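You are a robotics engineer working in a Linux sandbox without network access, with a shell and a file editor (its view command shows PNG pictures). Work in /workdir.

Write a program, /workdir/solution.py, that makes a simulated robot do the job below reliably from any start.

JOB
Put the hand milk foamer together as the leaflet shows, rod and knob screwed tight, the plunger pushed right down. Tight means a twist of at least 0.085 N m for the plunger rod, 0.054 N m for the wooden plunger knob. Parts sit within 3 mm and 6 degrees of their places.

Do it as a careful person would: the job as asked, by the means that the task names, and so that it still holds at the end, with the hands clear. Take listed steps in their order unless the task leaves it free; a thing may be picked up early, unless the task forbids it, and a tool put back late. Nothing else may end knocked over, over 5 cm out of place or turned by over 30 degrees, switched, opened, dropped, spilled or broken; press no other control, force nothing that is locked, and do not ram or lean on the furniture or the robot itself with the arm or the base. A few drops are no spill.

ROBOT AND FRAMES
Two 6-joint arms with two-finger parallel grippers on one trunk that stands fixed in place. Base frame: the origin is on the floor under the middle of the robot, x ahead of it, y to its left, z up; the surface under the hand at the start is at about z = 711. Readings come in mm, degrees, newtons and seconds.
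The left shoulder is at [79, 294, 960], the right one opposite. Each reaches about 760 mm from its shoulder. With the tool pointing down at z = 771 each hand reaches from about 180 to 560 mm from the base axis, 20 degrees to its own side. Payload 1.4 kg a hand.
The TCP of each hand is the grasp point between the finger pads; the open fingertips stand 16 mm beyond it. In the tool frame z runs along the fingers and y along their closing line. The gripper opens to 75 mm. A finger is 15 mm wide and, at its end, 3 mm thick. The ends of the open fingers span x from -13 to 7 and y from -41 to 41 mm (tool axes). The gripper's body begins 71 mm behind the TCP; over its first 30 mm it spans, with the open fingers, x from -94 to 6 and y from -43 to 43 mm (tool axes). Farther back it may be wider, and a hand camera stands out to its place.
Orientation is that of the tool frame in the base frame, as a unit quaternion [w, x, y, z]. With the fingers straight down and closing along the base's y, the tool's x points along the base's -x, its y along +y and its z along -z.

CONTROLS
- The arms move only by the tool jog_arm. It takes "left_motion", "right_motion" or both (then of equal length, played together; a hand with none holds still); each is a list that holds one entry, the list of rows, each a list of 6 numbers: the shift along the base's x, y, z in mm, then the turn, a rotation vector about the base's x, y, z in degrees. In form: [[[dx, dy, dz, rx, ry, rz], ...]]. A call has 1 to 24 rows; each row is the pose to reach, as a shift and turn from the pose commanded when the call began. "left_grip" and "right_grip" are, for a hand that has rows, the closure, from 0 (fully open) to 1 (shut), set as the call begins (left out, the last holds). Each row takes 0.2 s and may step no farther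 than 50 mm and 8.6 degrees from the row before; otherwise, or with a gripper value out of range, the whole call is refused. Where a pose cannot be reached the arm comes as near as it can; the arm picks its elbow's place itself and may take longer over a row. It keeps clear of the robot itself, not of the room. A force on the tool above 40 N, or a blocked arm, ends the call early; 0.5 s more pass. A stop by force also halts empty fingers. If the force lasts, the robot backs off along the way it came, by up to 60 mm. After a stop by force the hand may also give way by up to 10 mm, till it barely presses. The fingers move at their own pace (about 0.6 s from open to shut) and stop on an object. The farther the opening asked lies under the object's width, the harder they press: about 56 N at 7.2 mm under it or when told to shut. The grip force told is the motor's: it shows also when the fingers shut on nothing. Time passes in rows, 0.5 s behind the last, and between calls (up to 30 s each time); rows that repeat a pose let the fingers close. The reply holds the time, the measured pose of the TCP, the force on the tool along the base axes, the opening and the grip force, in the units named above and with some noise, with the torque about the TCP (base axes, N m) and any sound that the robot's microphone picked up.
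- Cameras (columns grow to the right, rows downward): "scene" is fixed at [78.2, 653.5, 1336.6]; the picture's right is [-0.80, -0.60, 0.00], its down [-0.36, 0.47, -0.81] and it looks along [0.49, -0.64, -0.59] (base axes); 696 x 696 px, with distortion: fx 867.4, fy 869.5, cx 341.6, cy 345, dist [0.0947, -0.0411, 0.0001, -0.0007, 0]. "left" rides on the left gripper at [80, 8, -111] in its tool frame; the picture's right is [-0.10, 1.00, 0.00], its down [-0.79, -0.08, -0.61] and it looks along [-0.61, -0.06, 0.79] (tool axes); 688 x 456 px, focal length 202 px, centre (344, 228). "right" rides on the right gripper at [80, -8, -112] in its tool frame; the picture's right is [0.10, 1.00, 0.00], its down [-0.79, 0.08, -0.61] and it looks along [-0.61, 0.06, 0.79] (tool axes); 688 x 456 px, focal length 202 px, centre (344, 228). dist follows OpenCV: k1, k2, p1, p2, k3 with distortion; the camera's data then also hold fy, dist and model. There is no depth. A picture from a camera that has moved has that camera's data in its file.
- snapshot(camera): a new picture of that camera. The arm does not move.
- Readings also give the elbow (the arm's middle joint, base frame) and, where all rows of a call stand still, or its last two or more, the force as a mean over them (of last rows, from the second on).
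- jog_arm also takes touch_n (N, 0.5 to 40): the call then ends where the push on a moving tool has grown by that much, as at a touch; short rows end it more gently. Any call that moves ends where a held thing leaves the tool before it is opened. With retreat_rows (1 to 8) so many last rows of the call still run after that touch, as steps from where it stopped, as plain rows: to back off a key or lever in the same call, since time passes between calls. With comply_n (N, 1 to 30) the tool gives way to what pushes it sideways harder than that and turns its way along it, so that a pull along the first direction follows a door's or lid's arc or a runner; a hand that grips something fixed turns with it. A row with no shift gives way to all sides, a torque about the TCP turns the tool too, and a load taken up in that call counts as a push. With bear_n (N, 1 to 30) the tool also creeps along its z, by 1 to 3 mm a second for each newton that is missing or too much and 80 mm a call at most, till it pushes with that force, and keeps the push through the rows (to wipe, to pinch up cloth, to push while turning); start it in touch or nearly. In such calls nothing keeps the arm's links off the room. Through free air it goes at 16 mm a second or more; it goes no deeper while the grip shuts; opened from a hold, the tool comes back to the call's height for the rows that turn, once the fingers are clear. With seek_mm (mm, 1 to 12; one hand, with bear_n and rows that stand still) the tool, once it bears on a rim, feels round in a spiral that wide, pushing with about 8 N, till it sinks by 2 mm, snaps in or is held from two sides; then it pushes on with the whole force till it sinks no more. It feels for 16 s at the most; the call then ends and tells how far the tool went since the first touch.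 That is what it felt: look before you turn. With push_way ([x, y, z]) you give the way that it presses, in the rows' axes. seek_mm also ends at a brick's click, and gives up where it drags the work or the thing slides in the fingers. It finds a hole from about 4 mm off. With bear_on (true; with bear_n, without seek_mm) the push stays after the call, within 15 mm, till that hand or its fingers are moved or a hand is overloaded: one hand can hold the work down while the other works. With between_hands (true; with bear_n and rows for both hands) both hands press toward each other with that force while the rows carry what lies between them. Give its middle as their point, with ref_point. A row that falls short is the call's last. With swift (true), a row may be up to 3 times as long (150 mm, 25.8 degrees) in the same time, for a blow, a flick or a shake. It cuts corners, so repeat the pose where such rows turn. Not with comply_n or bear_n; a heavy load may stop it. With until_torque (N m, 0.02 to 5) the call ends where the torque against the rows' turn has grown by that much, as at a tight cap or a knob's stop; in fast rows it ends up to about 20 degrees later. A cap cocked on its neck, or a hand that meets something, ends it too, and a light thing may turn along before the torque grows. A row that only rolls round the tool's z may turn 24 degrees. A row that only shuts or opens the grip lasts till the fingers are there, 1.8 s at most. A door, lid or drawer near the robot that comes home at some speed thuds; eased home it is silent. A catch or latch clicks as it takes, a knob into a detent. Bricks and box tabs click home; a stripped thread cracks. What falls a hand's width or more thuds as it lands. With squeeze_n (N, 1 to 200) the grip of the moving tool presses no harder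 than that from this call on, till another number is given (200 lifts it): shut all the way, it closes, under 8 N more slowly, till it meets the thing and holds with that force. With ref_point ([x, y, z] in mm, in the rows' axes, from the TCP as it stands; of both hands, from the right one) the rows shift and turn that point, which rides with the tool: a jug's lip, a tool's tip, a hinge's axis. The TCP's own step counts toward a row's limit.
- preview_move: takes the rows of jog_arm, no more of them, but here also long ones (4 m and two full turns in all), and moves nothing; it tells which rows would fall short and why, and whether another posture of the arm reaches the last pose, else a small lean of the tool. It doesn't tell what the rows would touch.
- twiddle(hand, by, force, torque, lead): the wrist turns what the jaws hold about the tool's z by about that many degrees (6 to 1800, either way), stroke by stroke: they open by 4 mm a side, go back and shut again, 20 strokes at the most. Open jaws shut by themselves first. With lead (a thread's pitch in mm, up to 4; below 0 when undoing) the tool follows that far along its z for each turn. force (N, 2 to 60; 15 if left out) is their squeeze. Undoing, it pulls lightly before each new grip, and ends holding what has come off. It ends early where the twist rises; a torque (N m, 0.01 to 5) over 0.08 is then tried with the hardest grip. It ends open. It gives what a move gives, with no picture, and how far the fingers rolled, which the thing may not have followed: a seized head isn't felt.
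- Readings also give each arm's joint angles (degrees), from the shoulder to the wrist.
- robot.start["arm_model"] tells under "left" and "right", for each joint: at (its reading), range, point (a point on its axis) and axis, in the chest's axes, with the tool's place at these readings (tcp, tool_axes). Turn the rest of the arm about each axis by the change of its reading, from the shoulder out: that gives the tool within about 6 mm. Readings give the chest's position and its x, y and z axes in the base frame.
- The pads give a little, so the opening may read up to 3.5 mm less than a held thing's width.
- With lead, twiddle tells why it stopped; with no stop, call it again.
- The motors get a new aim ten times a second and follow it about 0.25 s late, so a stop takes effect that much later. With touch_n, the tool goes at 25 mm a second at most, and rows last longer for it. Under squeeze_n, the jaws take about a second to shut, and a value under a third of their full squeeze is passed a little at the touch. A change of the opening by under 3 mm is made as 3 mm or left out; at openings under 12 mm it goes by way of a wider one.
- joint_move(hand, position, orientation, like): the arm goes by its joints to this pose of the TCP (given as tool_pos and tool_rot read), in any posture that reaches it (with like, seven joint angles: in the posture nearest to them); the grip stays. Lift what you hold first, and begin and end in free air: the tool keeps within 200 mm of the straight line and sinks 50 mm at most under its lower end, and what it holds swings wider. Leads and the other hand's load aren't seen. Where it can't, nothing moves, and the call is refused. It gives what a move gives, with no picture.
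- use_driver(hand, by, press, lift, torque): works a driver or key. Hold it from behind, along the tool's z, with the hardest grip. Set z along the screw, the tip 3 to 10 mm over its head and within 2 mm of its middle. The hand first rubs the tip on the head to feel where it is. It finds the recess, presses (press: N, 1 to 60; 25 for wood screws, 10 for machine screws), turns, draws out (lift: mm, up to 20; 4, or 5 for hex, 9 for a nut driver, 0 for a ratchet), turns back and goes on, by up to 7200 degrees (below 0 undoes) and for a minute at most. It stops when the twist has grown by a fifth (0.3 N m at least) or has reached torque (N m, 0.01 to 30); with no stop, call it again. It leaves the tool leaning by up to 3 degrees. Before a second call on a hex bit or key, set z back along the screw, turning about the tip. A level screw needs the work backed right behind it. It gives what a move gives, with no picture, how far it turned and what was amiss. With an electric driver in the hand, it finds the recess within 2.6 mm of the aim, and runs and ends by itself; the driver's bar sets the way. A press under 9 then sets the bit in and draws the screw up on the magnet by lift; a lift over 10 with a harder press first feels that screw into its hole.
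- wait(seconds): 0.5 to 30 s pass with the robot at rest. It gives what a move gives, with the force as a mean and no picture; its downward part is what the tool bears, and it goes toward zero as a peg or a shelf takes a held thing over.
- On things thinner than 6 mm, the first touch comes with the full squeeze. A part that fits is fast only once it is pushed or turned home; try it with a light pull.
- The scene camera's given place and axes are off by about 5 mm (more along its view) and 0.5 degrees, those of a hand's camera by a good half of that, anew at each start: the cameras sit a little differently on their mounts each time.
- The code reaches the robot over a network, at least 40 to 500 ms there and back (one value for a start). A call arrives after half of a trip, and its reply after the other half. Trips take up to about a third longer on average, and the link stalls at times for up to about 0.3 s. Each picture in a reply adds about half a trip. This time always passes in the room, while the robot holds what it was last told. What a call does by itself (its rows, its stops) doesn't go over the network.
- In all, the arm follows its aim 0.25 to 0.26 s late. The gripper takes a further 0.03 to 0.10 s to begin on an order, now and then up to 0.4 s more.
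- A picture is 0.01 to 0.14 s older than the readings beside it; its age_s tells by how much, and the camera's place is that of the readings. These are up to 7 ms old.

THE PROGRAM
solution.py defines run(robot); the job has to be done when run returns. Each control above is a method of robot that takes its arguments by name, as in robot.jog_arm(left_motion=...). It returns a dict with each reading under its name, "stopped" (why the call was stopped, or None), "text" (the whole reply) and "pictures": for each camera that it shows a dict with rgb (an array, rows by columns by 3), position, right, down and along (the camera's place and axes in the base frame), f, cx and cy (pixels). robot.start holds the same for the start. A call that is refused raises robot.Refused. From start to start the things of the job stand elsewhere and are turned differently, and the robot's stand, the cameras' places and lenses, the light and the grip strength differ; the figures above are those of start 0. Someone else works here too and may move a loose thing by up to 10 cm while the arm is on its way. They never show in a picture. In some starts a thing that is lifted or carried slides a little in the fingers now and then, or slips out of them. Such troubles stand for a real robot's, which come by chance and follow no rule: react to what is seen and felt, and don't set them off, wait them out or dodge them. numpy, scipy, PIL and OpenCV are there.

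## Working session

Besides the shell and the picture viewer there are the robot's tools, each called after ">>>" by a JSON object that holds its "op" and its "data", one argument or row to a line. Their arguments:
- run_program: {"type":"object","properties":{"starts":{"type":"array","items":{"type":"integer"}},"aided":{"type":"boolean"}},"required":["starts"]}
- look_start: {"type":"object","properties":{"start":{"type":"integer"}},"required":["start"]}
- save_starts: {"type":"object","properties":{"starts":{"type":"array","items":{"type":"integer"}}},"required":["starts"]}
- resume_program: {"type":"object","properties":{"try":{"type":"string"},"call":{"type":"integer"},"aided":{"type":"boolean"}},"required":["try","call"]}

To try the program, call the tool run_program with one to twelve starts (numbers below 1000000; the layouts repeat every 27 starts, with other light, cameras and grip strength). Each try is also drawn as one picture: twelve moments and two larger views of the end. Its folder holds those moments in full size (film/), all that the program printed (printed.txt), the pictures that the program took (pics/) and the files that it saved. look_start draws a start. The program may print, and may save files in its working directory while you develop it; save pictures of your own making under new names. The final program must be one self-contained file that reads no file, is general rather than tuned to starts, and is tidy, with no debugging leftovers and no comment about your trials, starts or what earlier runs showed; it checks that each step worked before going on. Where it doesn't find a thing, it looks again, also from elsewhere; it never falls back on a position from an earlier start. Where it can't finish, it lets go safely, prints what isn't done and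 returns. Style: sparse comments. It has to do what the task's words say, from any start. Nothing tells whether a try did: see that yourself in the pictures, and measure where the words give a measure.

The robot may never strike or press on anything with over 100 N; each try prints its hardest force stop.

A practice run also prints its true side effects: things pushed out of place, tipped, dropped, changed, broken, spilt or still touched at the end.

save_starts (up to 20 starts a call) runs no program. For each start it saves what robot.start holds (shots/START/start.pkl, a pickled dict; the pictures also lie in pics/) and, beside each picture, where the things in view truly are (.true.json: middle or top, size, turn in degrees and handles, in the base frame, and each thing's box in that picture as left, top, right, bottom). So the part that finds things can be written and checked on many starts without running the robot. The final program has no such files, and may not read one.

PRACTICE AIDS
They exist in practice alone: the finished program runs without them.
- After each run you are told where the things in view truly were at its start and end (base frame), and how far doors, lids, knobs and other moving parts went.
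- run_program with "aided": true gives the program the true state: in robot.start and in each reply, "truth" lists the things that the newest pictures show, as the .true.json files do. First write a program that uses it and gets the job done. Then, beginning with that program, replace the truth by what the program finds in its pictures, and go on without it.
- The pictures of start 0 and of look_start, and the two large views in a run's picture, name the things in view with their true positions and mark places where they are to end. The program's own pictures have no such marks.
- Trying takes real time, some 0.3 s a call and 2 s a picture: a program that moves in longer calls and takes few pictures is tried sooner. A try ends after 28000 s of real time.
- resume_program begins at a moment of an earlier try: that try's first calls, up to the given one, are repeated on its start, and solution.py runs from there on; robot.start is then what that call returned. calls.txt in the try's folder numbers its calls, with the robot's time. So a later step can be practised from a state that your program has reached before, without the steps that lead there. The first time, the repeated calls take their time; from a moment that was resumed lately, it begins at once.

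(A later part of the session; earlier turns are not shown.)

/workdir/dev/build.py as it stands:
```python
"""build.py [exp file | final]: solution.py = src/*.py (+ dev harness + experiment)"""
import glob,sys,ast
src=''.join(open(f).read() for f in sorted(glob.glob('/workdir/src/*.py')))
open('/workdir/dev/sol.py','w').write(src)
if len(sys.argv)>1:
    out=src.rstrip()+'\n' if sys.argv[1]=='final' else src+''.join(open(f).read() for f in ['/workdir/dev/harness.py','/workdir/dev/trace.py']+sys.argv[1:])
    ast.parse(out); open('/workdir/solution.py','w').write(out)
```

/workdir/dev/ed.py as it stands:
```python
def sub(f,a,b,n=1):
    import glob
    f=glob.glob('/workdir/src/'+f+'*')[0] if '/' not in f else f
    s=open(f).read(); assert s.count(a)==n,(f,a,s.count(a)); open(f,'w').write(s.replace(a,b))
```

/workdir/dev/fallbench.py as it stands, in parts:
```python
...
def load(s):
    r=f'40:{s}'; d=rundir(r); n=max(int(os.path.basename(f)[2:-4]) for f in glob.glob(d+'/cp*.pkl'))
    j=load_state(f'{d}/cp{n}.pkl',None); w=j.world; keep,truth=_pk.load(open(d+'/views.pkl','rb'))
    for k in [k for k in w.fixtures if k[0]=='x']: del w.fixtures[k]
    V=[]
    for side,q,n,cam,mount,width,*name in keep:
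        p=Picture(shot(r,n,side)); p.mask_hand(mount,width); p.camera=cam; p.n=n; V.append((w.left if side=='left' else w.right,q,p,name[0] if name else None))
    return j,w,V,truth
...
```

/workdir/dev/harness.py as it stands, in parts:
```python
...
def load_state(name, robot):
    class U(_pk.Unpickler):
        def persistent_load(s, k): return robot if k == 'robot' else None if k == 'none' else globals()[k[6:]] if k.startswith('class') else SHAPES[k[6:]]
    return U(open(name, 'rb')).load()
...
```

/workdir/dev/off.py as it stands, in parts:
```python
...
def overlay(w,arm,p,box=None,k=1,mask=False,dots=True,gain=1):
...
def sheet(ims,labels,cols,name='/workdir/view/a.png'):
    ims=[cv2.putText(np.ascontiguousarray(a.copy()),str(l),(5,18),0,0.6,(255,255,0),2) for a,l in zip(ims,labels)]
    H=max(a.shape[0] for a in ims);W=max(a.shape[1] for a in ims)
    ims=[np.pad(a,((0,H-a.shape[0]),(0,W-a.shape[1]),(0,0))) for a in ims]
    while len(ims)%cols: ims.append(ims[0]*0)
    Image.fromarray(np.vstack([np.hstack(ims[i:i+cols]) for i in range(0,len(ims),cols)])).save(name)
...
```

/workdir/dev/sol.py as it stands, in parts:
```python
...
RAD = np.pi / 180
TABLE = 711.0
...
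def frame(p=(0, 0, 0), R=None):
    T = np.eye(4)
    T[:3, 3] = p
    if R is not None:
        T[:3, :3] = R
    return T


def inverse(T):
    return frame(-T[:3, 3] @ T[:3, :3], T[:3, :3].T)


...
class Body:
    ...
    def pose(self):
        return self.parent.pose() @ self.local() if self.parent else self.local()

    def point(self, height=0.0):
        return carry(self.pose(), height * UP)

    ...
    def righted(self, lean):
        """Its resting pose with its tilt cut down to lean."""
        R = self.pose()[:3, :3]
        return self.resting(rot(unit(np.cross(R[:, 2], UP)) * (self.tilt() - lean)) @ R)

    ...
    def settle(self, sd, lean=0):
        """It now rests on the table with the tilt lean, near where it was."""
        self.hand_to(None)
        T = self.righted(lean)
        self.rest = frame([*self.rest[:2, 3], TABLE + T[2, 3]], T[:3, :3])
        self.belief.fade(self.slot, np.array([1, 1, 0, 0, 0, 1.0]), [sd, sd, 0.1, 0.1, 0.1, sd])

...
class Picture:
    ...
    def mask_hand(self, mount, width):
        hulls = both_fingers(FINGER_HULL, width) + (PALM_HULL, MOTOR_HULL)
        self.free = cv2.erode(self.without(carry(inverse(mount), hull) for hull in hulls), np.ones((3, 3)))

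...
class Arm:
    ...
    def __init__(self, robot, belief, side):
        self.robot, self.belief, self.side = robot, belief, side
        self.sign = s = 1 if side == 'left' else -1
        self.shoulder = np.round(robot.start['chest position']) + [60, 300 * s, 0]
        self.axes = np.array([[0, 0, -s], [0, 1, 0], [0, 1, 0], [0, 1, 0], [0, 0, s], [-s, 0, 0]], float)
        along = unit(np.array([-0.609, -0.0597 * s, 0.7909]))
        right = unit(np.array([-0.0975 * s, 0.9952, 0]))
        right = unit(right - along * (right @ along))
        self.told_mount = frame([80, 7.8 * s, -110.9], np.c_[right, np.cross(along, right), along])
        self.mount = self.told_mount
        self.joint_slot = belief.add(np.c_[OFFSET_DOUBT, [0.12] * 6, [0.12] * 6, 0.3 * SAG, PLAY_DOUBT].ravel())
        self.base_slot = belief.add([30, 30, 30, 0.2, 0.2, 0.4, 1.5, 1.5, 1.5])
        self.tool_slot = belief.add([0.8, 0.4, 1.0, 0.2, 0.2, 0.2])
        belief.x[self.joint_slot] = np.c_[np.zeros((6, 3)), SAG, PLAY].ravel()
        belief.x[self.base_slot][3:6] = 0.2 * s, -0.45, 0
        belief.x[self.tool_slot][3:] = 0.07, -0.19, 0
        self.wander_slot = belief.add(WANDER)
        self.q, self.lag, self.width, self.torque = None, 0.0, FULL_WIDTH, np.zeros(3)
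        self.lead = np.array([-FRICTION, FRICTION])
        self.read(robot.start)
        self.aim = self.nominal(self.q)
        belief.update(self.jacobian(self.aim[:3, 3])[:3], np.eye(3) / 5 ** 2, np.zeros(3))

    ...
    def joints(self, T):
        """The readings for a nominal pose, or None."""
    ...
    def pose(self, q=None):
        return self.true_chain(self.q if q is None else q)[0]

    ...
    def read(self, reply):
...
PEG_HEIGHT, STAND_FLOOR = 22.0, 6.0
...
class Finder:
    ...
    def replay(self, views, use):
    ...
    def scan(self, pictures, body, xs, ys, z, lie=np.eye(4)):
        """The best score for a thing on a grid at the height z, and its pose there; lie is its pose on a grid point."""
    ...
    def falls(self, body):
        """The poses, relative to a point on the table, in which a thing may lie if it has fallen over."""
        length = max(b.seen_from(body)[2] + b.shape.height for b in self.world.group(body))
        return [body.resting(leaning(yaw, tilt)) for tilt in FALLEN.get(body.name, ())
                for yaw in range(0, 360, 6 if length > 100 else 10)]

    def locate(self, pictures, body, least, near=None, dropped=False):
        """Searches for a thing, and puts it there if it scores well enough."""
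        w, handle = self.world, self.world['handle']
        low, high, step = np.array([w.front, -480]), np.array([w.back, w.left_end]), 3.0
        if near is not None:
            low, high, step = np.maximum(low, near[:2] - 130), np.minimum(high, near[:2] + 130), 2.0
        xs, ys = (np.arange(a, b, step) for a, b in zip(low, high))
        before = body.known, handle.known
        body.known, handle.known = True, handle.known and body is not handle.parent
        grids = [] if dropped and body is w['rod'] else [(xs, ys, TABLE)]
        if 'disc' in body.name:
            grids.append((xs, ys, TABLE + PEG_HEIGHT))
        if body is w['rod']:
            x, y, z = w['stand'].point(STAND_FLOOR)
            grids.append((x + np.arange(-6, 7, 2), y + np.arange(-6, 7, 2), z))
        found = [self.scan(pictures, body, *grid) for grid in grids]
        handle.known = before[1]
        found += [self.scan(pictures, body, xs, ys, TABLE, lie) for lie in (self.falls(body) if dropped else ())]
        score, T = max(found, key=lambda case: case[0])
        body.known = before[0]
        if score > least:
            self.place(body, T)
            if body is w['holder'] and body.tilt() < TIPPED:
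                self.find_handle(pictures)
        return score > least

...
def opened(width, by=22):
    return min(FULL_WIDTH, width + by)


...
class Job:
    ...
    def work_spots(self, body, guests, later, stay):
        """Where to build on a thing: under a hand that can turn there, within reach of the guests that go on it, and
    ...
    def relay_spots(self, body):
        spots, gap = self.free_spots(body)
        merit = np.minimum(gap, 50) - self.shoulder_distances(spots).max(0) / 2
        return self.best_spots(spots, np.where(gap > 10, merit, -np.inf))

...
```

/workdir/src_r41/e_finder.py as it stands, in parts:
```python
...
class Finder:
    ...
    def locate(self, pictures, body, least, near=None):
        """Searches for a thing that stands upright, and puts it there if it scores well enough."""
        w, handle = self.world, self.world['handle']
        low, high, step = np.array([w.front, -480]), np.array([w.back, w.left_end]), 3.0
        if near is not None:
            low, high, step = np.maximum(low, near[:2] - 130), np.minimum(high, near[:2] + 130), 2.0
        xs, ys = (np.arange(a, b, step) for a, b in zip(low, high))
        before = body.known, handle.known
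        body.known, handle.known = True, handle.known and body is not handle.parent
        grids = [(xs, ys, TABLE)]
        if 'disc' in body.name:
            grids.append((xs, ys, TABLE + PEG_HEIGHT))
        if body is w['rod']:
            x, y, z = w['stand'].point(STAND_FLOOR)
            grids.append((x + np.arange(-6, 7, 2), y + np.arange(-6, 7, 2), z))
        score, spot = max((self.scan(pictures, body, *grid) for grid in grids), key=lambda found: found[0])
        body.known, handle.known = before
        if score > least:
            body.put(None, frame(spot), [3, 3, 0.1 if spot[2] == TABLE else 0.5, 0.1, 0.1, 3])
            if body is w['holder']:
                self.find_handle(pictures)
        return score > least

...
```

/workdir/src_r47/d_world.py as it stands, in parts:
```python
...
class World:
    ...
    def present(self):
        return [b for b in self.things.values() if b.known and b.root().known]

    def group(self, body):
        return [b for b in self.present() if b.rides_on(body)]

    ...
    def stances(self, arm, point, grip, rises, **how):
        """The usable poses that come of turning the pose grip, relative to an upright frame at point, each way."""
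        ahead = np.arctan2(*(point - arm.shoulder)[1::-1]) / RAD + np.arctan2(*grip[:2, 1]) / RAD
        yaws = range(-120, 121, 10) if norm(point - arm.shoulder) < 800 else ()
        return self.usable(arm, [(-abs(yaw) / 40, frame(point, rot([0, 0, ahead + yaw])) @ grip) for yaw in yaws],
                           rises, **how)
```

```bash
cd /workdir; python3 dev/build.py dev/xa.py; cat dev/xa.py; cat dev/trace.py | head -120
```

```text
def exp(robot, j=None, first=0):
    j = j or Job(robot)
    for i, (label, step, *args) in list(enumerate(j.steps()))[first:]:
        j.step = i; cp(j, f'{i} {label}')
        trouble = j.attempt(step, *args)
        if trouble: break
    cp(j, 'end'); left = j.attempt(j.leave)
    print(f'FAILED {label}: {trouble}' if trouble else 'ALL DONE', left or '')
def run(robot): harness(robot, exp, quiet=True)
def _wrap(cls, name, after):
    f = getattr(cls, name)
    def g(s, *a, **k):
        r = f(s, *a, **k); after(s, r, *a, **k); return r
    setattr(cls, name, g)
def _T(w, n): return true_pose(w.robot.truth, n) if n in TRUE or n == 'handle' else None
def _v(v, d=0): return '(' + ','.join(f'{x:.{d}f}' for x in v) + ')'
def _t(w, n):
    T = _T(w, n); t = w.robot.truth.get(TRUE.get(n)) or {}
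    return '' if T is None else f"@{_v(T[:3, 3])}" + (f"t{t['tilt']}" if t.get('tilt') else '')
def _r(w, a, b):
    A, B = _T(w, a), _T(w, b)
    return '' if A is None or B is None else 't' + _v(A[:3, 3] - B[:3, 3])
def _m(*bs): return 'm' + ','.join('-' if b.match is None else '%.0f' % (100 * b.match) for b in bs)
def _s(b): return 's-' if b.score is None else 's%.0f' % (100 * b.score)
def _p(s, *a): print(f'[{(s.world if hasattr(s, "world") else s).robot.n}]', *a)
_wrap(Finder, 'survey', lambda s, r: _p(s, 'survey err', ' '.join('%.0f' % norm(b.point() - _T(s.world, b.name)[:3, 3]) if _T(s.world, b.name) is not None else '?' for b in s.world.things.values()), 'bounds', _v([s.world.front, s.world.back, s.world.left_end])))
_wrap(Finder, 'locate', lambda s, r, p, b, least, near=None, dropped=False: (s.world.robot.n > 20 or not r) and _p(s, 'LOCATE', b.name, r, len(p), _v(b.point()), 't%.0f' % b.tilt(), _s(b), _m(b), _t(s.world, b.name)))
_wrap(Hands, 'take', lambda s, r, b, e: _p(s, 'took', b.name, s.way.part.name[:3], s.way.arm.side[0] + '%.0f' % s.way.pitch, 'w', s.way.arm.width, 'tilt%.0f' % tilt(b.pose()), _m(b), _s(b), _t(s.world, b.name)))
_wrap(Hands, 'bring', lambda s, r, *a: r and _p(s, 'brought', _v(s.held.point()), 'tilt%.0f' % tilt(s.held.pose()), _m(s.held), _s(s.held), _t(s.world, s.held.name)))
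_wrap(Finder, 'inspect', lambda s, r, b: _p(s, 'INSPECT', b.name, _v(b.point()), _v(b.pose()[:3, 2], 2), _t(s.world, b.name)))
def _down(s, spots, f=Hands.set_down):
    b = s.held; f(s, spots); _p(s, 'down', b.name, _v(s.spot.point()), _v(b.point()), _t(s.world, b.name))
Hands.set_down = _down
_wrap(Hands, 'watch', lambda s, r, t, d, *a: _p(s, ' w%.1f' % d, s.held.name[:3], 'b' + _v(s.held.point() - t.point(), 1), _r(s.world, s.held.name, t.name), _m(s.held, t), _s(t.root()), _t(s.world, t.name)))
_wrap(World, 'compare', lambda s, r, *a: _p(s, ' COMPARE stay %.2f risen %.2f' % tuple(r), _t(s, 'plate')))
_wrap(Job, 'fit', lambda s, r, n: _p(s, 'fitted', n, _v(s.world[n].local()[:3, 3], 1), _r(s.world, n, FITS[n].target), _m(s.world[n]), _t(s.world, n)))
_wrap(Hands, 'sweep', lambda s, r, b, *a: _p(s, 'sweep', b.name, r and (r[0], r[1].side, '%.0f' % (180 - tilt(r.grip)))))
def _rel(w, n):
    t = w.robot.truth; o = {'rod': 'plate', 'knob': 'rod'}[n]
    return (t[TRUE[n]]['yaw'] - t[TRUE[o]]['yaw']) % 360 if t else 0
_wrap(Job, 'turn', lambda s, r, sw, F, a: _p(s, ' stroke', sw.part.name, F, '%.0f tw%.2f' % r, 'z%.1f' % sw.part.local()[2, 3], _m(sw.part), _s(sw.part.root()), 'rel%.0f' % _rel(s.world, sw.part.name), _t(s.world, sw.part.name)))
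def cp(j, tag=''):
    save_state(j, f'cp{j.world.robot.n}.pkl'); print(f'== cp {j.world.robot.n} {tag} t={j.world.robot.t}')
def _track(s, arm, picture, b, f=World.track):
    T = b.pose(); r = f(s, arm, picture, b); M = b.pose(); d = M[:3, 3] - T[:3, 3]; a = norm(rotvec(M[:3, :3] @ T[:3, :3].T))
    if norm(d) > 3.5 or a > 4: _p(s, 'JUMP', b.name, _v(d), '%.0f°' % a, 's%.0f' % (100 * r), 'now', _v(b.point()), 't%.0f' % tilt(M), _t(s, b.name))
    return r
World.track = _track
```

>>> {"op": "run_program", "data": {
  "starts": [204,215]
}}

```text
start 204: the program ran to its end; ended at 1268 s after 662 calls; force stops 0; side effects: none; picture: runs/048_start204/film.png
truly, at the start (base frame, mm): copper beaker holder middle [540.0, 30.0, 758.0], turned 81.0 degrees; foamer beaker middle [569.0, 203.0, 768.0], turned -88.0 degrees; plunger foot plate middle [434.0, 83.0, 729.0], turned -28.0 degrees; black mesh disc middle [459.0, -95.0, 735.0], turned -87.0 degrees; blue spacer middle [509.0, 185.0, 716.0], turned -141.0 degrees; red mesh disc middle [464.0, -187.0, 735.0], turned -87.0 degrees; copper foamer lid middle [424.0, 256.0, 724.0], turned -140.0 degrees; plunger rod middle [565.0, -62.0, 783.0], turned -90.0 degrees; wooden plunger knob middle [436.0, -291.0, 723.0], turned 68.0 degrees; rod stand middle [565.0, -62.0, 722.0], turned -90.0 degrees; disc rest middle [462.0, -141.0, 726.0], turned -87.0 degrees; leaflet middle [754.0, 88.0, 844.0], turned -90.0 degrees; pebble middle [588.0, -150.0, 797.0], turned -4.0 degrees; pebble middle [610.0, -143.0, 798.0], turned -12.0 degrees; pebble middle [574.0, -169.0, 798.0], turned -61.0 degrees; pebble middle [588.0, -210.0, 797.0], turned -70.0 degrees
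truly, at the end (base frame, mm): copper beaker holder middle [434.0, -387.0, 758.0], turned 46.0 degrees; foamer beaker middle [422.0, -399.0, 774.0], turned -154.0 degrees; black mesh disc middle [423.0, -399.0, 732.0], turned 26.0 degrees; red mesh disc middle [423.0, -398.0, 747.0], turned -70.0 degrees; copper foamer lid middle [422.0, -399.0, 836.0], turned 148.0 degrees; plunger rod middle [422.0, -399.0, 816.0], turned -22.0 degrees; wooden plunger knob middle [422.0, -399.0, 887.0], turned 124.0 degrees; pebble middle [574.0, -192.0, 798.0], turned 42.0 degrees; pebble middle [588.0, -210.0, 797.0], turned -70.0 degrees; disc rest middle [462.0, -141.0, 726.0], turned -88.0 degrees; pebble middle [574.0, -169.0, 798.0], turned -61.0 degrees; pebble middle [610.0, -218.0, 797.0], turned -75.0 degrees; bamboo plant middle [630.0, -187.0, 1018.0], turned -80.0 degrees; pebble middle [588.0, -150.0, 797.0], turned -4.0 degrees; pebble middle [632.0, -210.0, 798.0], turned -47.0 degrees; pebble middle [610.0, -143.0, 798.0], turned -12.0 degrees
ALL DONE
real 1743 sim 1267.8 calls 662

start 215: the program ran to its end; ended at 245 s after 130 calls; force stops 0; side effects: none; picture: runs/048_start215/film.png
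truly, at the start (base frame, mm): copper beaker holder middle [633.0, 48.0, 758.0], turned -65.0 degrees; foamer beaker middle [576.0, 207.0, 768.0], turned -121.0 degrees; plunger foot plate middle [488.0, 117.0, 729.0], turned -111.0 degrees; black mesh disc middle [486.0, -31.0, 735.0], turned -90.0 degrees; blue spacer middle [537.0, 34.0, 716.0], turned 59.0 degrees; red mesh disc middle [486.0, -123.0, 735.0], turned -90.0 degrees; copper foamer lid middle [486.0, 251.0, 724.0], turned -2.0 degrees; plunger rod middle [613.0, -61.0, 783.0], turned -89.0 degrees; wooden plunger knob middle [496.0, -188.0, 723.0], turned -88.0 degrees; disc rest middle [486.0, -77.0, 726.0], turned -90.0 degrees; pebble middle [624.0, -169.0, 798.0], turned -61.0 degrees; pebble middle [624.0, -192.0, 798.0], turned 42.0 degrees; pebble middle [638.0, -150.0, 797.0], turned -4.0 degrees; pebble middle [638.0, -210.0, 797.0], turned -70.0 degrees; bamboo plant middle [680.0, -187.0, 1018.0], turned -80.0 degrees; pebble middle [660.0, -143.0, 798.0], turned -12.0 degrees
truly, at the end (base frame, mm): copper beaker holder middle [645.0, 39.0, 758.0], turned -26.0 degrees; foamer beaker middle [576.0, 207.0, 768.0], turned -121.0 degrees; plunger foot plate middle [488.0, 117.0, 729.0], turned -111.0 degrees; black mesh disc middle [486.0, -31.0, 735.0], turned -90.0 degrees; blue spacer middle [537.0, 34.0, 716.0], turned 59.0 degrees; red mesh disc middle [486.0, -123.0, 735.0], turned -90.0 degrees; copper foamer lid middle [486.0, 251.0, 724.0], turned -2.0 degrees; plunger rod middle [613.0, -61.0, 783.0], turned -89.0 degrees; wooden plunger knob middle [496.0, -188.0, 723.0], turned -88.0 degrees; pebble middle [624.0, -192.0, 798.0], turned 42.0 degrees; pebble middle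 [638.0, -210.0, 797.0], turned -70.0 degrees; pebble middle [624.0, -169.0, 798.0], turned -61.0 degrees; pebble middle [660.0, -218.0, 797.0], turned -75.0 degrees; disc rest middle [486.0, -77.0, 726.0], turned -90.0 degrees; bamboo plant middle [680.0, -187.0, 1018.0], turned -80.0 degrees
FAILED setting out the holder: the holder is still too far away
real 256 sim 245.2 calls 130
```

```bash
cd /workdir; cat runs/048_start215/trace.txt; ls runs/048_start215; cat dev/off.py; cat dev/harness.py
```

```text
== cp 0 0 finding the parts t=0
[15] survey err ? ? ? ? ? ? ? ? ? ? ? bounds (435,702,295)
== cp 15 1 setting out the holder t=37.6
[27] took holder hol l45 w 67.2 tilt3 m95 s49 
[29] brought (628,46,724) tilt2 m82 s46 
[44] down holder (633,41,711) (630,43,711) 
Setback: the holder is still too far away
[55] took holder hol l45 w 67.4 tilt3 m90 s47 
[57] brought (625,46,719) tilt2 m92 s52 
[72] down holder (633,41,711) (630,42,711) 
Setback: the holder is still too far away
[81] took holder hol l45 w 67.2 tilt3 m95 s51 
[83] brought (623,43,718) tilt3 m91 s53 
[98] down holder (633,41,711) (631,43,711) 
Setback: the holder is still too far away
[111] took holder hol l45 w 67.2 tilt3 m83 s48 
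[113] brought (624,43,720) tilt2 m88 s49 
[128] down holder (633,41,711) (633,41,711) 
Setback: the holder is still too far away
== cp 128 end t=236.8
FAILED setting out the holder: the holder is still too far away 
calls.txt
cp0.pkl
cp128.pkl
cp15.pkl
film
film.png
log.pkl
pics
printed.txt
solution.py
trace.txt
"""offline helpers: load a saved look, rerun it, draw overlays"""
import glob,json,sys,os
from PIL import Image
os.system('python3 /workdir/dev/build.py')
exec(open('/workdir/dev/sol.py').read()+open('/workdir/dev/harness.py').read())
SAVE_LOOKS=False
def rundir(r): return glob.glob('/workdir/runs/%03d_start%s'%(int(str(r).split(':')[0]),(str(r).split(':')+['*'])[1]))[0]
def shot(r,n,side):
    files=sorted(glob.glob(f'{rundir(r)}/pics/*_{side}.png'),key=lambda f:int(os.path.basename(f).split('_')[0]))
    ns=[e[0] for e in _pk.load(open(rundir(r)+'/log.pkl','rb'))[0] if e[1]=='snapshot' and e[2]['camera']==side]
    f=(files[0] if n==0 else files[len(files)-len(ns)+ns.index(n)])[:-4]; d=json.load(open(f+'.json')); d={k:np.array(v) if isinstance(v,list) else v for k,v in d.items()}
    d['rgb']=np.array(Image.open(f+'.png').convert('RGB')); return d
def looks(r): return sorted((int(os.path.basename(f)[4:].split('_')[0]),f[:-4].split('_')[-1]) for f in glob.glob(rundir(r)+'/look*.pkl'))
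def state(r,n,side=None):
    f=glob.glob(f'{rundir(r)}/look{n}_{side or "*"}.pkl')[0]; w,side,n=load_state(f,None)
    arm=w.left if side=='left' else w.right; p=Picture(shot(r,n,side)); p.mask_hand(arm.mount,arm.width); p.n=n
    return w,arm,p
def overlay(w,arm,p,box=None,k=1,mask=False,dots=True,gain=1):
    x0,y0,x1,y1=box or (0,0,688,456)
    im=np.clip((170*((p.rgb+4.)/np.percentile(p.rgb[::4,::4],85))**.7)*gain,0,255).astype(np.uint8)
    if mask: im=im.copy(); im[p.free==0,2]=160
    M=np.array([[k,0,-k*x0+(k-1)/2],[0,k,-k*y0+(k-1)/2]],float)
    im=cv2.warpAffine(im,M,(int(k*(x1-x0)),int(k*(y1-y0))),flags=cv2.INTER_CUBIC)
    oth=[(b,b.pose()) for b in w.present()]; cam=arm.camera()
    if dots:
      for b,T in oth:
        rows,_=w.edges_of(b,cam,p)
        for u in p.project(rows[:,:3]): cv2.circle(im,tuple(int(v) for v in (M@[*u,1])*16),int(16*(.6 if k<2 else 1)),(0,255,0),-1,cv2.LINE_AA,4)
    return im
def sheet(ims,labels,cols,name='/workdir/view/a.png'):
    ims=[cv2.putText(np.ascontiguousarray(a.copy()),str(l),(5,18),0,0.6,(255,255,0),2) for a,l in zip(ims,labels)]
    H=max(a.shape[0] for a in ims);W=max(a.shape[1] for a in ims)
    ims=[np.pad(a,((0,H-a.shape[0]),(0,W-a.shape[1]),(0,0))) for a in ims]
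    while len(ims)%cols: ims.append(ims[0]*0)
    Image.fromarray(np.vstack([np.hstack(ims[i:i+cols]) for i in range(0,len(ims),cols)])).save(name)
if __name__=='__main__':
    # off.py run n,n,n [zoom] [nodots]
    r=sys.argv[1]; k=float(sys.argv[3]) if len(sys.argv)>3 else 1; ims=[];L=[]
    for n in sys.argv[2].split(','):
        w,arm,p=state(r,int(n)); w.look(arm,p)
        h=int(220/k); box=None if k==1 else (344-h,200-h,344+h,200+h)
        ims.append(overlay(w,arm,p,box,k,mask=k==1,dots=len(sys.argv)<5)[::-1,::-1]);L.append(n)
    sheet(ims,L,2 if k==1 else 3)

# ================= dev harness
import pickle as _pk, time as _tm, sys as _sys, os as _os, json as _js, traceback as _tb
np.set_printoptions(precision=2, suppress=True, linewidth=200)
def tilt(T): return np.arccos(np.clip(T[2, 2], -1, 1)) / RAD
class Tap:
    def __init__(s, robot, n=0):
        s._r = robot; s.start = robot.start; s.Refused = robot.Refused; s.n = n; s.log = []; s.truth = {}; s.note(robot.start); s.t = 0
    def note(s, r):
        t = r.get('truth') or []
        if isinstance(t, dict): t = t.get('things') or [x for v in t.values() for x in (v['things'] if isinstance(v, dict) else v)]
        for x in t: s.truth[x['name']] = x
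    def __getattr__(s, name):
        f = getattr(s._r, name)
        def call(**kw):
            s.n += 1
            r = f(**kw); s.note(r); s.t = r.get('time', s.t)
            s.log.append((s.n, name, kw, {k: v for k, v in r.items() if k != 'pictures'}))
            if r.get('stopped'): print(f'  [{s.n}] STOP', r['stopped'])
            extra = [l for l in r.get('text', '').split('\n') if not l.startswith(('stops so far', 'left_', 'right_', 'time', 'chest', 'left joints', 'right joints'))]
            extra = [l for l in extra if 'stops so far' not in l and 'stopped in' not in l]
            if name != 'snapshot' and extra: print(f'  [{s.n}]', ' | '.join(extra)[:400])
            return r
        return call
class _Pk(_pk.Pickler):
    def persistent_id(s, o):
        if isinstance(o, Tap): return 'robot'
        if isinstance(o, Picture): return 'none'
        if isinstance(o, type) and globals().get(o.__name__) is o: return 'class ' + o.__name__
        for k, v in SHAPES.items():
            if o is v: return 'shape ' + k
def save_state(o, name):
    with open(name, 'wb') as f: _Pk(f).dump(o)
def load_state(name, robot):
    class U(_pk.Unpickler):
        def persistent_load(s, k): return robot if k == 'robot' else None if k == 'none' else globals()[k[6:]] if k.startswith('class') else SHAPES[k[6:]]
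    return U(open(name, 'rb')).load()
def checkpoint(w, tag=''):
    save_state(w, f'cp{w.robot.n}.pkl'); print(f'== checkpoint {w.robot.n} {tag} t={w.robot.t}')
_look, _pic = World.look, Arm.picture
def _picture(s, shot=None):
    if shot is None: p = _pic(s)
    else: p = Picture(shot); p.mask_hand(s.mount, s.width)
    p.n = s.robot.n if shot is None else 0; p.q = s.q.copy(); return p
def _logged_look(s, arm, *restless, **k):
    picture = _look(s, arm, *restless, **k)
    seen = {b.name: b.match for b in s.present() if b.match is not None}
    LOOKS.append(dict(n=picture.n, side=arm.side, q=arm.q.copy(), lag=arm.lag, cam=arm.camera(), mount=arm.mount, width=arm.width, seen=seen, poses={b.name: b.pose() for b in s.present()}, held=[b.name for b in s.present() if b.rides_on(arm)], score={b.name: b.score for b in restless}))
    return picture
LOOKS, SAVE_LOOKS, VERBOSE = [], False, False
World.look, Arm.picture = _logged_look, _picture
TRUE = {'holder': 'copper beaker holder', 'beaker': 'foamer beaker', 'plate': 'plunger foot plate', 'black disc': 'black mesh disc', 'red disc': 'red mesh disc', 'spacer': 'blue spacer', 'rod': 'plunger rod', 'stand': 'rod stand', 'lid': 'copper foamer lid', 'knob': 'wooden plunger knob'}
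def true_pose(truth, name):
    t = truth.get(TRUE['holder' if name == 'handle' else name])
    if t is None: return None
    R = rot([0, 0, t['yaw']]); p = np.array([*t['centre'][:2], t['foot_top_z'][0]], float)
    if name in ('holder', 'handle'): p += R[:, 0] * (-17.5 + (HANDLE_OUT if name == 'handle' else 0))
    return frame(p, R)
def init_from_truth(w, truth):
    for name in TRUE:
        T = true_pose(truth, name)
        if T is not None: w[name].put(None, T, [.6, .6, .1 if T[2, 3] < 712 else .5, .1, .1, 2])
    w['handle'].put(w['holder'], frame([HANDLE_OUT, 0, 0]), [1, .1, 1, 0, 0, 0])
    init_fixtures(w, truth)
def init_fixtures(w, truth):
    t = truth.get('disc rest') or dict(centre=(np.array(truth['black mesh disc']['centre']) + truth['red mesh disc']['centre']) / 2, yaw=truth['red mesh disc']['yaw']); w.fixtures['rest'] = Block([-75, -25, 0], [75, 25, 12]), frame([*t['centre'][:2], TABLE], rot([0, 0, t['yaw']]))
    if 'bamboo plant' in truth:
        t = truth['bamboo plant']; w.fixtures['plant'] = Lathe((0, 0), (56, 0), (56, 90), (30, 90), (30, 250), (75, 250), (75, 380), (100, 380), (100, 620), (0, 620)), frame([*t['centre'][:2], TABLE])
        x, y = t['centre'][:2]; w.fixtures['leaflet'] = Block([0, -210, 0], [30, 210, 300]), frame([x + 28, y + 275, TABLE], rot([0, 20, 0]))
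def tr(w, *names):
    return ' | '.join(f"{n} {w.robot.truth[TRUE[n]]['centre'][:2]} y{w.robot.truth[TRUE[n]]['yaw']:.0f} z{w.robot.truth[TRUE[n]]['foot_top_z']} t{w.robot.truth[TRUE[n]].get('tilt')}" for n in names)
def harness(robot, f, n=0, quiet=False):
    tap = Tap(robot, n); t0 = _tm.time(); out = _sys.stdout
    if quiet: _sys.stdout = open('trace.txt', 'w', buffering=1)
    try: f(tap)
    except Exception: print(_tb.format_exc())
    _pk.dump((tap.log, LOOKS), open('log.pkl', 'wb')); _sys.stdout = out
    if quiet: print(open('trace.txt').read().strip().split('\n')[-1][:150])
    print('real', round(_tm.time() - t0), 'sim', tap.t, 'calls', tap.n)
```

```bash
cd /workdir; cat > /tmp/a215.py <<'E'
exec(open('/workdir/dev/off.py').read().split("if __name__")[0])
class R: n=0
j=load_state('/workdir/runs/048_start215/cp15.pkl',R()); w=j.world; H=j.hands; b=w['holder']
for t in w.present(): print(t.name,t.point().round())
print({k:T[:3,3].round() for k,(s,T) in w.fixtures.items()},w.front,w.back,w.left_end)
ways=H.ways(b)
for way in ways[:40]: print(way.arm.side,way.pitch,way.part.name,round(way.merit,1),np.arctan2(way.pose[1,1],way.pose[0,1])/RAD//1)
sp=j.work_spots(b,['beaker','lid','knob'],['plate','black disc','spacer','red disc','rod'],12)
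print('work',[tuple(e.goal[:2].round()) for e in sp])
rs=j.relay_spots(b); print('relay',[tuple(e.goal[:2].round()) for e in rs])
for way in ways[:3]:
  for e in sp+rs:
    there=w.stances(way.arm,e.goal,b.righted(0)@inverse(b.pose())@way.pose,e.rises,width=opened(way.width,16),ignore=w.group(b))
    print(len(there),end=' ')
  print()
E
python3 /tmp/a215.py; sed -n 28,75p src/d_world.py
```

```text
holder [630.  57. 711.]
handle [659.   5. 711.]
lid [488. 246. 711.]
stand [618. -69. 711.]
rod [618. -69. 717.]
red disc [ 488. -129.  733.]
black disc [489. -37. 732.]
spacer [540.  29. 711.]
knob [ 499. -195.  711.]
plate [490. 112. 711.]
beaker [579. 202. 711.]
{'trunk': array([0., 0., 0.]), 'plant': array([ 702., -192.,  711.]), 'back': array([727.,   0., 711.]), 'rest': array([488., -83., 711.]), 'black peg': array([489., -37., 711.]), 'red peg': array([ 488., -129.,  711.])} 434.63664121971124 702.0 295.4143778564028
left 45 handle 7.5 63.0
left 45 handle 6.9 73.0
left 45 handle 5.8 53.0
left 45 holder 5.3 46.0
left 45 holder -5.0 56.0
work [(np.float64(481.0), np.float64(-337.0)), (np.float64(481.0), np.float64(-385.0)), (np.float64(481.0), np.float64(-421.0)), (np.float64(497.0), np.float64(-301.0)), (np.float64(513.0), np.float64(-355.0)), (np.float64(513.0), np.float64(-403.0)), (np.float64(529.0), np.float64(-319.0)), (np.float64(473.0), np.float64(-271.0)), (np.float64(529.0), np.float64(-283.0)), (np.float64(505.0), np.float64(-253.0))]
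relay [(np.float64(633.0), np.float64(41.0)), (np.float64(561.0), np.float64(-25.0)), (np.float64(609.0), np.float64(89.0)), (np.float64(601.0), np.float64(11.0)), (np.float64(569.0), np.float64(89.0)), (np.float64(593.0), np.float64(53.0)), (np.float64(657.0), np.float64(11.0)), (np.float64(641.0), np.float64(107.0)), (np.float64(473.0), np.float64(-289.0)), (np.float64(561.0), np.float64(-109.0)), (np.float64(577.0), np.float64(-145.0)), (np.float64(657.0), np.float64(71.0))]
0 0 0 0 0 0 0 0 0 0 4 10 8 5 12 10 0 4 0 0 0 0 
0 0 0 0 0 0 0 0 0 0 6 11 8 5 12 9 0 5 0 0 0 4 
0 0 0 0 0 0 0 0 0 0 0 9 8 7 12 10 0 4 0 0 0 0 
    def __getitem__(self, name):
        return self.things[name]

    def present(self):
        return [b for b in self.things.values() if b.known and b.root().known]

    def group(self, body):
        return [b for b in self.present() if b.rides_on(body)]

    def gaps(self, body, spots):
        """The room left round a thing if it stood at each of these spots."""
        solids = [(b.shape, b.pose()) for b in self.present() if not b.rides_on(body)] + list(self.fixtures.values())
        return np.min([np.full(len(spots), 500.0)] + [shape.distance(carry(inverse(T), spots + h * UP))
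                       for shape, T in solids for h in (5, 25, 60)], 0) - body.shape.radius

    def calibrate(self, arm, pictures):
        """Finds how the camera truly sits on the hand, from the fingers in several pictures laid over each other."""
        blend = Picture({'rgb': np.mean([p.rgb for p in pictures], 0), 'f': pictures[0].f,
                         'cx': pictures[0].centre[0] + 0.5, 'cy': pictures[0].centre[1] + 0.5})
        rows = carry_rows(inverse(arm.told_mount), finger_outline(arm.width))
        e = blend.match(rows, np.zeros(3), np.diag(np.square([3, 3, 3, 0.25, 0.25, 0.25])))[0]
        arm.mount = arm.told_mount @ inverse(frame(e[:3], rot(e[3:])))

    def take_room(self, arm, picture):
        def doubt():
            J = arm.jacobian(np.zeros(3))[3:]
            return J, J @ self.belief.P @ J.T

        J, S = doubt()
        R = arm.camera()[:3, :3]
        turn, noise = picture.room_turn(R, S)
        if turn @ np.linalg.solve(S + noise, turn) > 20:
            return
        H, R = np.linalg.inv(noise), rot(turn) @ R
        if norm(turn) > 1:
            self.belief.update(J, H, H @ turn, narrow=False)
        self.belief.update(doubt()[0], H, H @ rotvec(R @ arm.camera()[:3, :3].T))

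    def snap(self, arm, picture=None):
        """Takes a picture, or one taken at the present posture, and works out the camera's pose for it."""
        picture = picture or arm.picture()
        self.take_room(arm, picture)
        picture.camera = arm.camera()
        return picture

    @staticmethod
    def unhidden(rows, eye, solids):
        for shape, T in solids:
```

View /workdir/runs/048_start215/pics/000_scene.png

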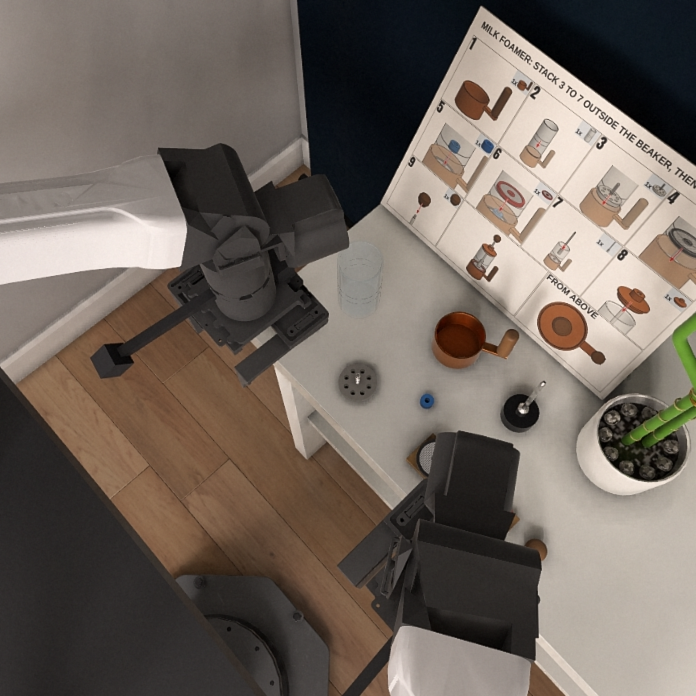

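```bash
cd /workdir; grep "== cp" runs/048_start204/trace.txt; cat runs/047_start204/pics/315_left.json; cat > /tmp/a204.py <<'E'
exec(open('/workdir/dev/off.py').read().split("if __name__")[0])
import re
class R: n=0
n=[int(l.split()[2]) for l in open('/workdir/runs/048_start204/trace.txt') if 'the rod on the stud' in l][0]
j=load_state(f'/workdir/runs/048_start204/cp{n}.pkl',R()); w=j.world; F=j.finder; b=w['rod']
views=[]
for f in '315_left 317_left 319_left 322_right 324_right 326_right'.split():
    d=json.load(open(f'/workdir/runs/047_start204/pics/{f}.json')); d={k:np.array(v) if isinstance(v,list) else v for k,v in d.items()}
    d['rgb']=np.array(Image.open(f'/workdir/runs/047_start204/pics/{f}.png').convert('RGB'))
    arm=w.left if 'left' in f else w.right
    q=arm.joints(frame(d['position'],np.c_[d['right'],d['down'],d['along']])@inverse(arm.told_mount))
    p=Picture(d); p.mask_hand(arm.mount,30); p.n=0; views.append((arm,q,p))
b.settle(0) if b.parent else 0
b.known=False
F.replay(views,w.snap)
pics=[p for _,_,p in views]
xs,ys=np.arange(w.front,w.back,3.),np.arange(-480,w.left_end,3.)
b.known=True
x,y,z=w['stand'].point(STAND_FLOOR)
def show(t,r): print(t,round(r[0],3),r[1][:3,3].round(),r[1][:3,2].round(2))
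show('upright',F.scan(pics,b,xs,ys,TABLE))
show('stand',F.scan(pics,b,x+np.arange(-6,7,2),y+np.arange(-6,7,2),z))
for r in sorted([F.scan(pics,b,xs,ys,TABLE,l) for l in F.falls(b)],key=lambda r:-r[0])[:4]: show('lying',r)
sheet([overlay(w,a,p,dots=False)[::-1,::-1] for a,q,p in views],range(6),2)
E
time python3 /tmp/a204.py
```

```text
== cp 0 0 finding the parts t=0
== cp 15 1 setting out the holder t=38.1
== cp 50 2 the beaker in the holder t=122.6
== cp 117 3 setting out the foot plate t=252.3
== cp 117 4 the black disc on the stud t=252.3
== cp 152 5 the spacer on the stud t=320.7
== cp 183 6 the red disc on the stud t=368.2
== cp 210 7 the rod on the stud t=419.3
== cp 242 8 screwing the rod tight t=474.7
== cp 397 9 the plunger in the beaker t=768.3
== cp 431 10 the lid over the rod t=841.4
== cp 478 11 the knob on the rod t=933.1
== cp 525 12 screwing the knob tight t=1014.5
== cp 661 end t=1262.0
{"position": [287.8, 269.4, 1022.3], "right": [0.3343, 0.9421, 0.0273], "down": [0.3916, -0.1652, 0.9051], "along": [0.8572, -0.292, -0.4242], "f": 202.4, "cx": 344.0, "cy": 228.0, "age_s": 0.02}upright 0.365 [530. -21. 711.] [0. 0. 1.]
stand 0.161 [569. -62. 717.] [0. 0. 1.]
lying 0.18 [658. 101. 719.] [-0.74 -0.67 -0.04]
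lying 0.179 [523. -20. 719.] [ 0.74  0.67 -0.04]
lying 0.168 [647. 103. 719.] [-0.67 -0.74 -0.04]
lying 0.16 [528. -25. 719.] [ 0.67  0.74 -0.04]
real	0m49.660s
user	0m49.241s
sys	0m0.139s
```

```bash
cd /workdir; ls -t dev | head -20; ls -d runs/04[2-6]*; for r in runs/04[3-6]*; do echo $r; grep -h "LOCATE rod" $r/trace.txt; done; grep -l "LOCATE rod" runs/*/trace.txt
```

```text
sol.py
xr.py
fb4.py
fake.py
fake3.py
fake2.py
trace.py
fb3.py
fallbench.py
fb2.py
k196.py
xt.py
harness.py
slidebench.py
tookbench.py
glint2.py
glint.py
rodset.pkl
rodset.py
slideview.py
runs/042_start196
runs/042_start199
runs/042_start203
runs/043_start2
runs/044_start0
runs/045_start21
runs/046_start2
runs/043_start2
[170] LOCATE rod True 6 (443,-402,719) t92 s33 m- @(500,-365,704)t92
[313] LOCATE rod True 6 (435,-72,719) t93 s43 m87 @(454,-301,704)t92
runs/044_start0
[181] LOCATE rod True 6 (546,-435,719) t92 s56 m- @(525,-370,705)t92
runs/045_start21
[183] LOCATE rod True 6 (477,-411,719) t92 s48 m- @(427,-387,706)t92
runs/046_start2
[170] LOCATE rod True 6 (443,-402,719) t92 s33 m- @(500,-365,704)t92
runs/032_start9/trace.txt
runs/033_start6/trace.txt
runs/043_start2/trace.txt
runs/044_start0/trace.txt
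runs/045_start21/trace.txt
runs/046_start2/trace.txt
```

```bash
cd /workdir; cat dev/fallbench.py; cat dev/fb4.py; cat dev/xr.py; ls runs/043_start2 runs/044_start0
```

```text
exec(open('/workdir/dev/off.py').read().split("\nif __na"+"me__")[0])
def load(s):
    r=f'40:{s}'; d=rundir(r); n=max(int(os.path.basename(f)[2:-4]) for f in glob.glob(d+'/cp*.pkl'))
    j=load_state(f'{d}/cp{n}.pkl',None); w=j.world; keep,truth=_pk.load(open(d+'/views.pkl','rb'))
    for k in [k for k in w.fixtures if k[0]=='x']: del w.fixtures[k]
    V=[]
    for side,q,n,cam,mount,width,*name in keep:
        p=Picture(shot(r,n,side)); p.mask_hand(mount,width); p.camera=cam; p.n=n; V.append((w.left if side=='left' else w.right,q,p,name[0] if name else None))
    return j,w,V,truth
if __name__=='__main__':
    ims=[];L=[]
    for s in (0,2,12,21):
        j,w,V,truth=load(s)
        for name in sys.argv[1].split(','):
            c=np.array(truth[TRUE[name]]['centre']); row=[]
            for a,q,p,nm in V:
                X=carry(inverse(p.camera),c); u=p.project(X)
                if p.shows(X) and nm in (None,name): row.append((norm(X),p,u))
            for d,p,u in sorted(row,key=lambda r:r[0])[:4]:
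                h=float(sys.argv[2])*p.f/d; im=overlay(type('W',(),dict(present=lambda s:[]))(),a,p,(u[0]-h,u[1]-h,u[0]+h,u[1]+h),170/h,dots=False)
                ims.append(im[::-1,::-1]); L.append(f'{s} {name} {d:.0f} t{truth[TRUE[name]].get("tilt")}')
    sheet(ims,L,4)
exec(open('/workdir/dev/off.py').read().split("\nif __na"+"me__")[0])
def bench(r,cpn,lo,hi,names):
    d=rundir(r); j=load_state(f'{d}/cp{cpn}.pkl',None); w=j.world; log,L=_pk.load(open(d+'/log.pkl','rb')); P=[]
    for l in L:
        if lo<=l['n']<=hi and l['n'] not in [p.n for p in P]:
            p=Picture(shot(r,l['n'],l['side'])); p.mask_hand(l['mount'],l['width']); p.camera=l['cam']; p.n=l['n']; P.append(p)
    for k in [k for k in w.fixtures if k[0]=='x']: del w.fixtures[k]
    if not P:
        keep,truth=_pk.load(open(d+'/views.pkl','rb')); print(truth['plunger rod']['centre'])
        for side,q,n,cam,mount,width in keep[:6]: p=Picture(shot(r,n,side)); p.mask_hand(mount,width); p.camera=cam; P.append(p)
    for name in names:
        b=w[name]; keep=b.parent,b.rest.copy(),w.belief.x.copy(),w.belief.P.copy(); res=[]; f=Finder.scan; at=b.point(); t0=_tm.time()
        def scan(s,*a):
            x=f(s,*a); res.append(x); return x
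        Finder.scan=scan; b.known=False; j.finder.locate(P,b,.15,dropped=True); Finder.scan=f
        up=max((x for x in res if x[1][2,2]>.99),key=lambda x:x[0]); dn=max((x for x in res if x[1][2,2]<.99),key=lambda x:x[0])
        print(r,len(P),name,at.round(),'up %.2f'%up[0],up[1][:3,3].round(),'fallen %.2f'%dn[0],dn[1][:3,3].round(),dn[1][:3,2].round(1),'%.0fs'%(_tm.time()-t0),flush=True)
        b.parent,b.rest,w.belief.x[:],w.belief.P[:]=keep; b.known=True
if sys.argv[1]=='a':
    bench('43:2',313,296,313,['rod']); bench('43:2',206,154,171,['rod'])
if sys.argv[1]=='c':
    for k,n in ((0,165),(12,145),(21,167)): bench(f'40:{k}',n,0,0,['rod'])
for r in sys.argv[2:]:
    n=sorted(int(os.path.basename(f)[2:-4]) for f in glob.glob(rundir(r)+'/cp*.pkl'))[1]
    bench(r,n,1,n,os.environ.get('NAMES','holder,beaker,rod,plate').split(','))
DIR, N = '040_start2', 154
NAMES = ['spacer', 'rod', 'beaker', 'knob', 'holder']
def exp(robot):
    j = load_state(f'/workdir/runs/{DIR}/cp{N}.pkl', robot); w = j.world
    for k in [k for k in w.fixtures if k[0] == 'x']: del w.fixtures[k]
    w.fixtures['trunk'] = Block([-200, -450, 820], [150, 450, 920]), np.eye(4)
    lost = [w[n] for n in NAMES if not w[n].known]
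    j.finder.find_mouth(j.finder.search(lost, dropped=True), w['beaker'])
    for b in lost: j.finder.inspect(b)
    for b in lost:
        cp(j, b.name); print('RESULT', b.name, j.attempt(j.find, b), _v(b.point()), _t(w, b.name))
    cp(j, 'end')
def run(robot): harness(robot, exp, N, quiet=True)
runs/043_start2:
calls.txt
cp206.pkl
cp269.pkl
cp313.pkl
cp347.pkl
film
film.png
log.pkl
pics
printed.txt
solution.py
trace.txt

runs/044_start0:
calls.txt
cp196.pkl
cp227.pkl
cp258.pkl
cp274.pkl
cp275.pkl
film
film.png
log.pkl
pics
printed.txt
solution.py
trace.txt
```

```bash
cd /workdir; python3 - <<'E'
exec(open('dev/ed.py').read())
sub('e_', "grids = [] if dropped and body is w['rod'] else [(xs, ys, TABLE)]", "grids = [(xs, ys, TABLE)]")
E
(python3 dev/fb4.py a > /tmp/o1.txt 2>&1 & sleep 2; python3 dev/fb4.py c > /tmp/o2.txt 2>&1; wait); cat /tmp/o1.txt /tmp/o2.txt
```

```text
43:2 6 rod [442. -74. 719.] up 0.22 [ 610. -180.  711.] fallen 0.28 [ 468. -235.  719.] [-0.2 -1.  -0. ] 42s
43:2 6 rod [ 448. -407.  719.] up 0.25 [610. 246. 711.] fallen 0.36 [ 443. -399.  719.] [ 0.8  0.6 -0. ] 45s
[525.0, -370.0, 716.0]
40:0 6 rod [ 546. -446.  715.] up 0.24 [630. 336. 711.] fallen 0.34 [ 546. -435.  719.] [-0.3  1.  -0. ] 49s
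[440.0, -285.0, 716.0]
40:12 6 rod [ 485. -345.  715.] up 0.20 [ 534. -192.  711.] fallen 0.31 [ 491. -334.  719.] [-0.7  0.7 -0. ] 48s
[427.0, -387.0, 716.0]
40:21 6 rod [ 488. -434.  716.] up 0.23 [ 387. -357.  711.] fallen 0.26 [ 478. -408.  719.] [-0.9  0.5 -0. ] 39s
```

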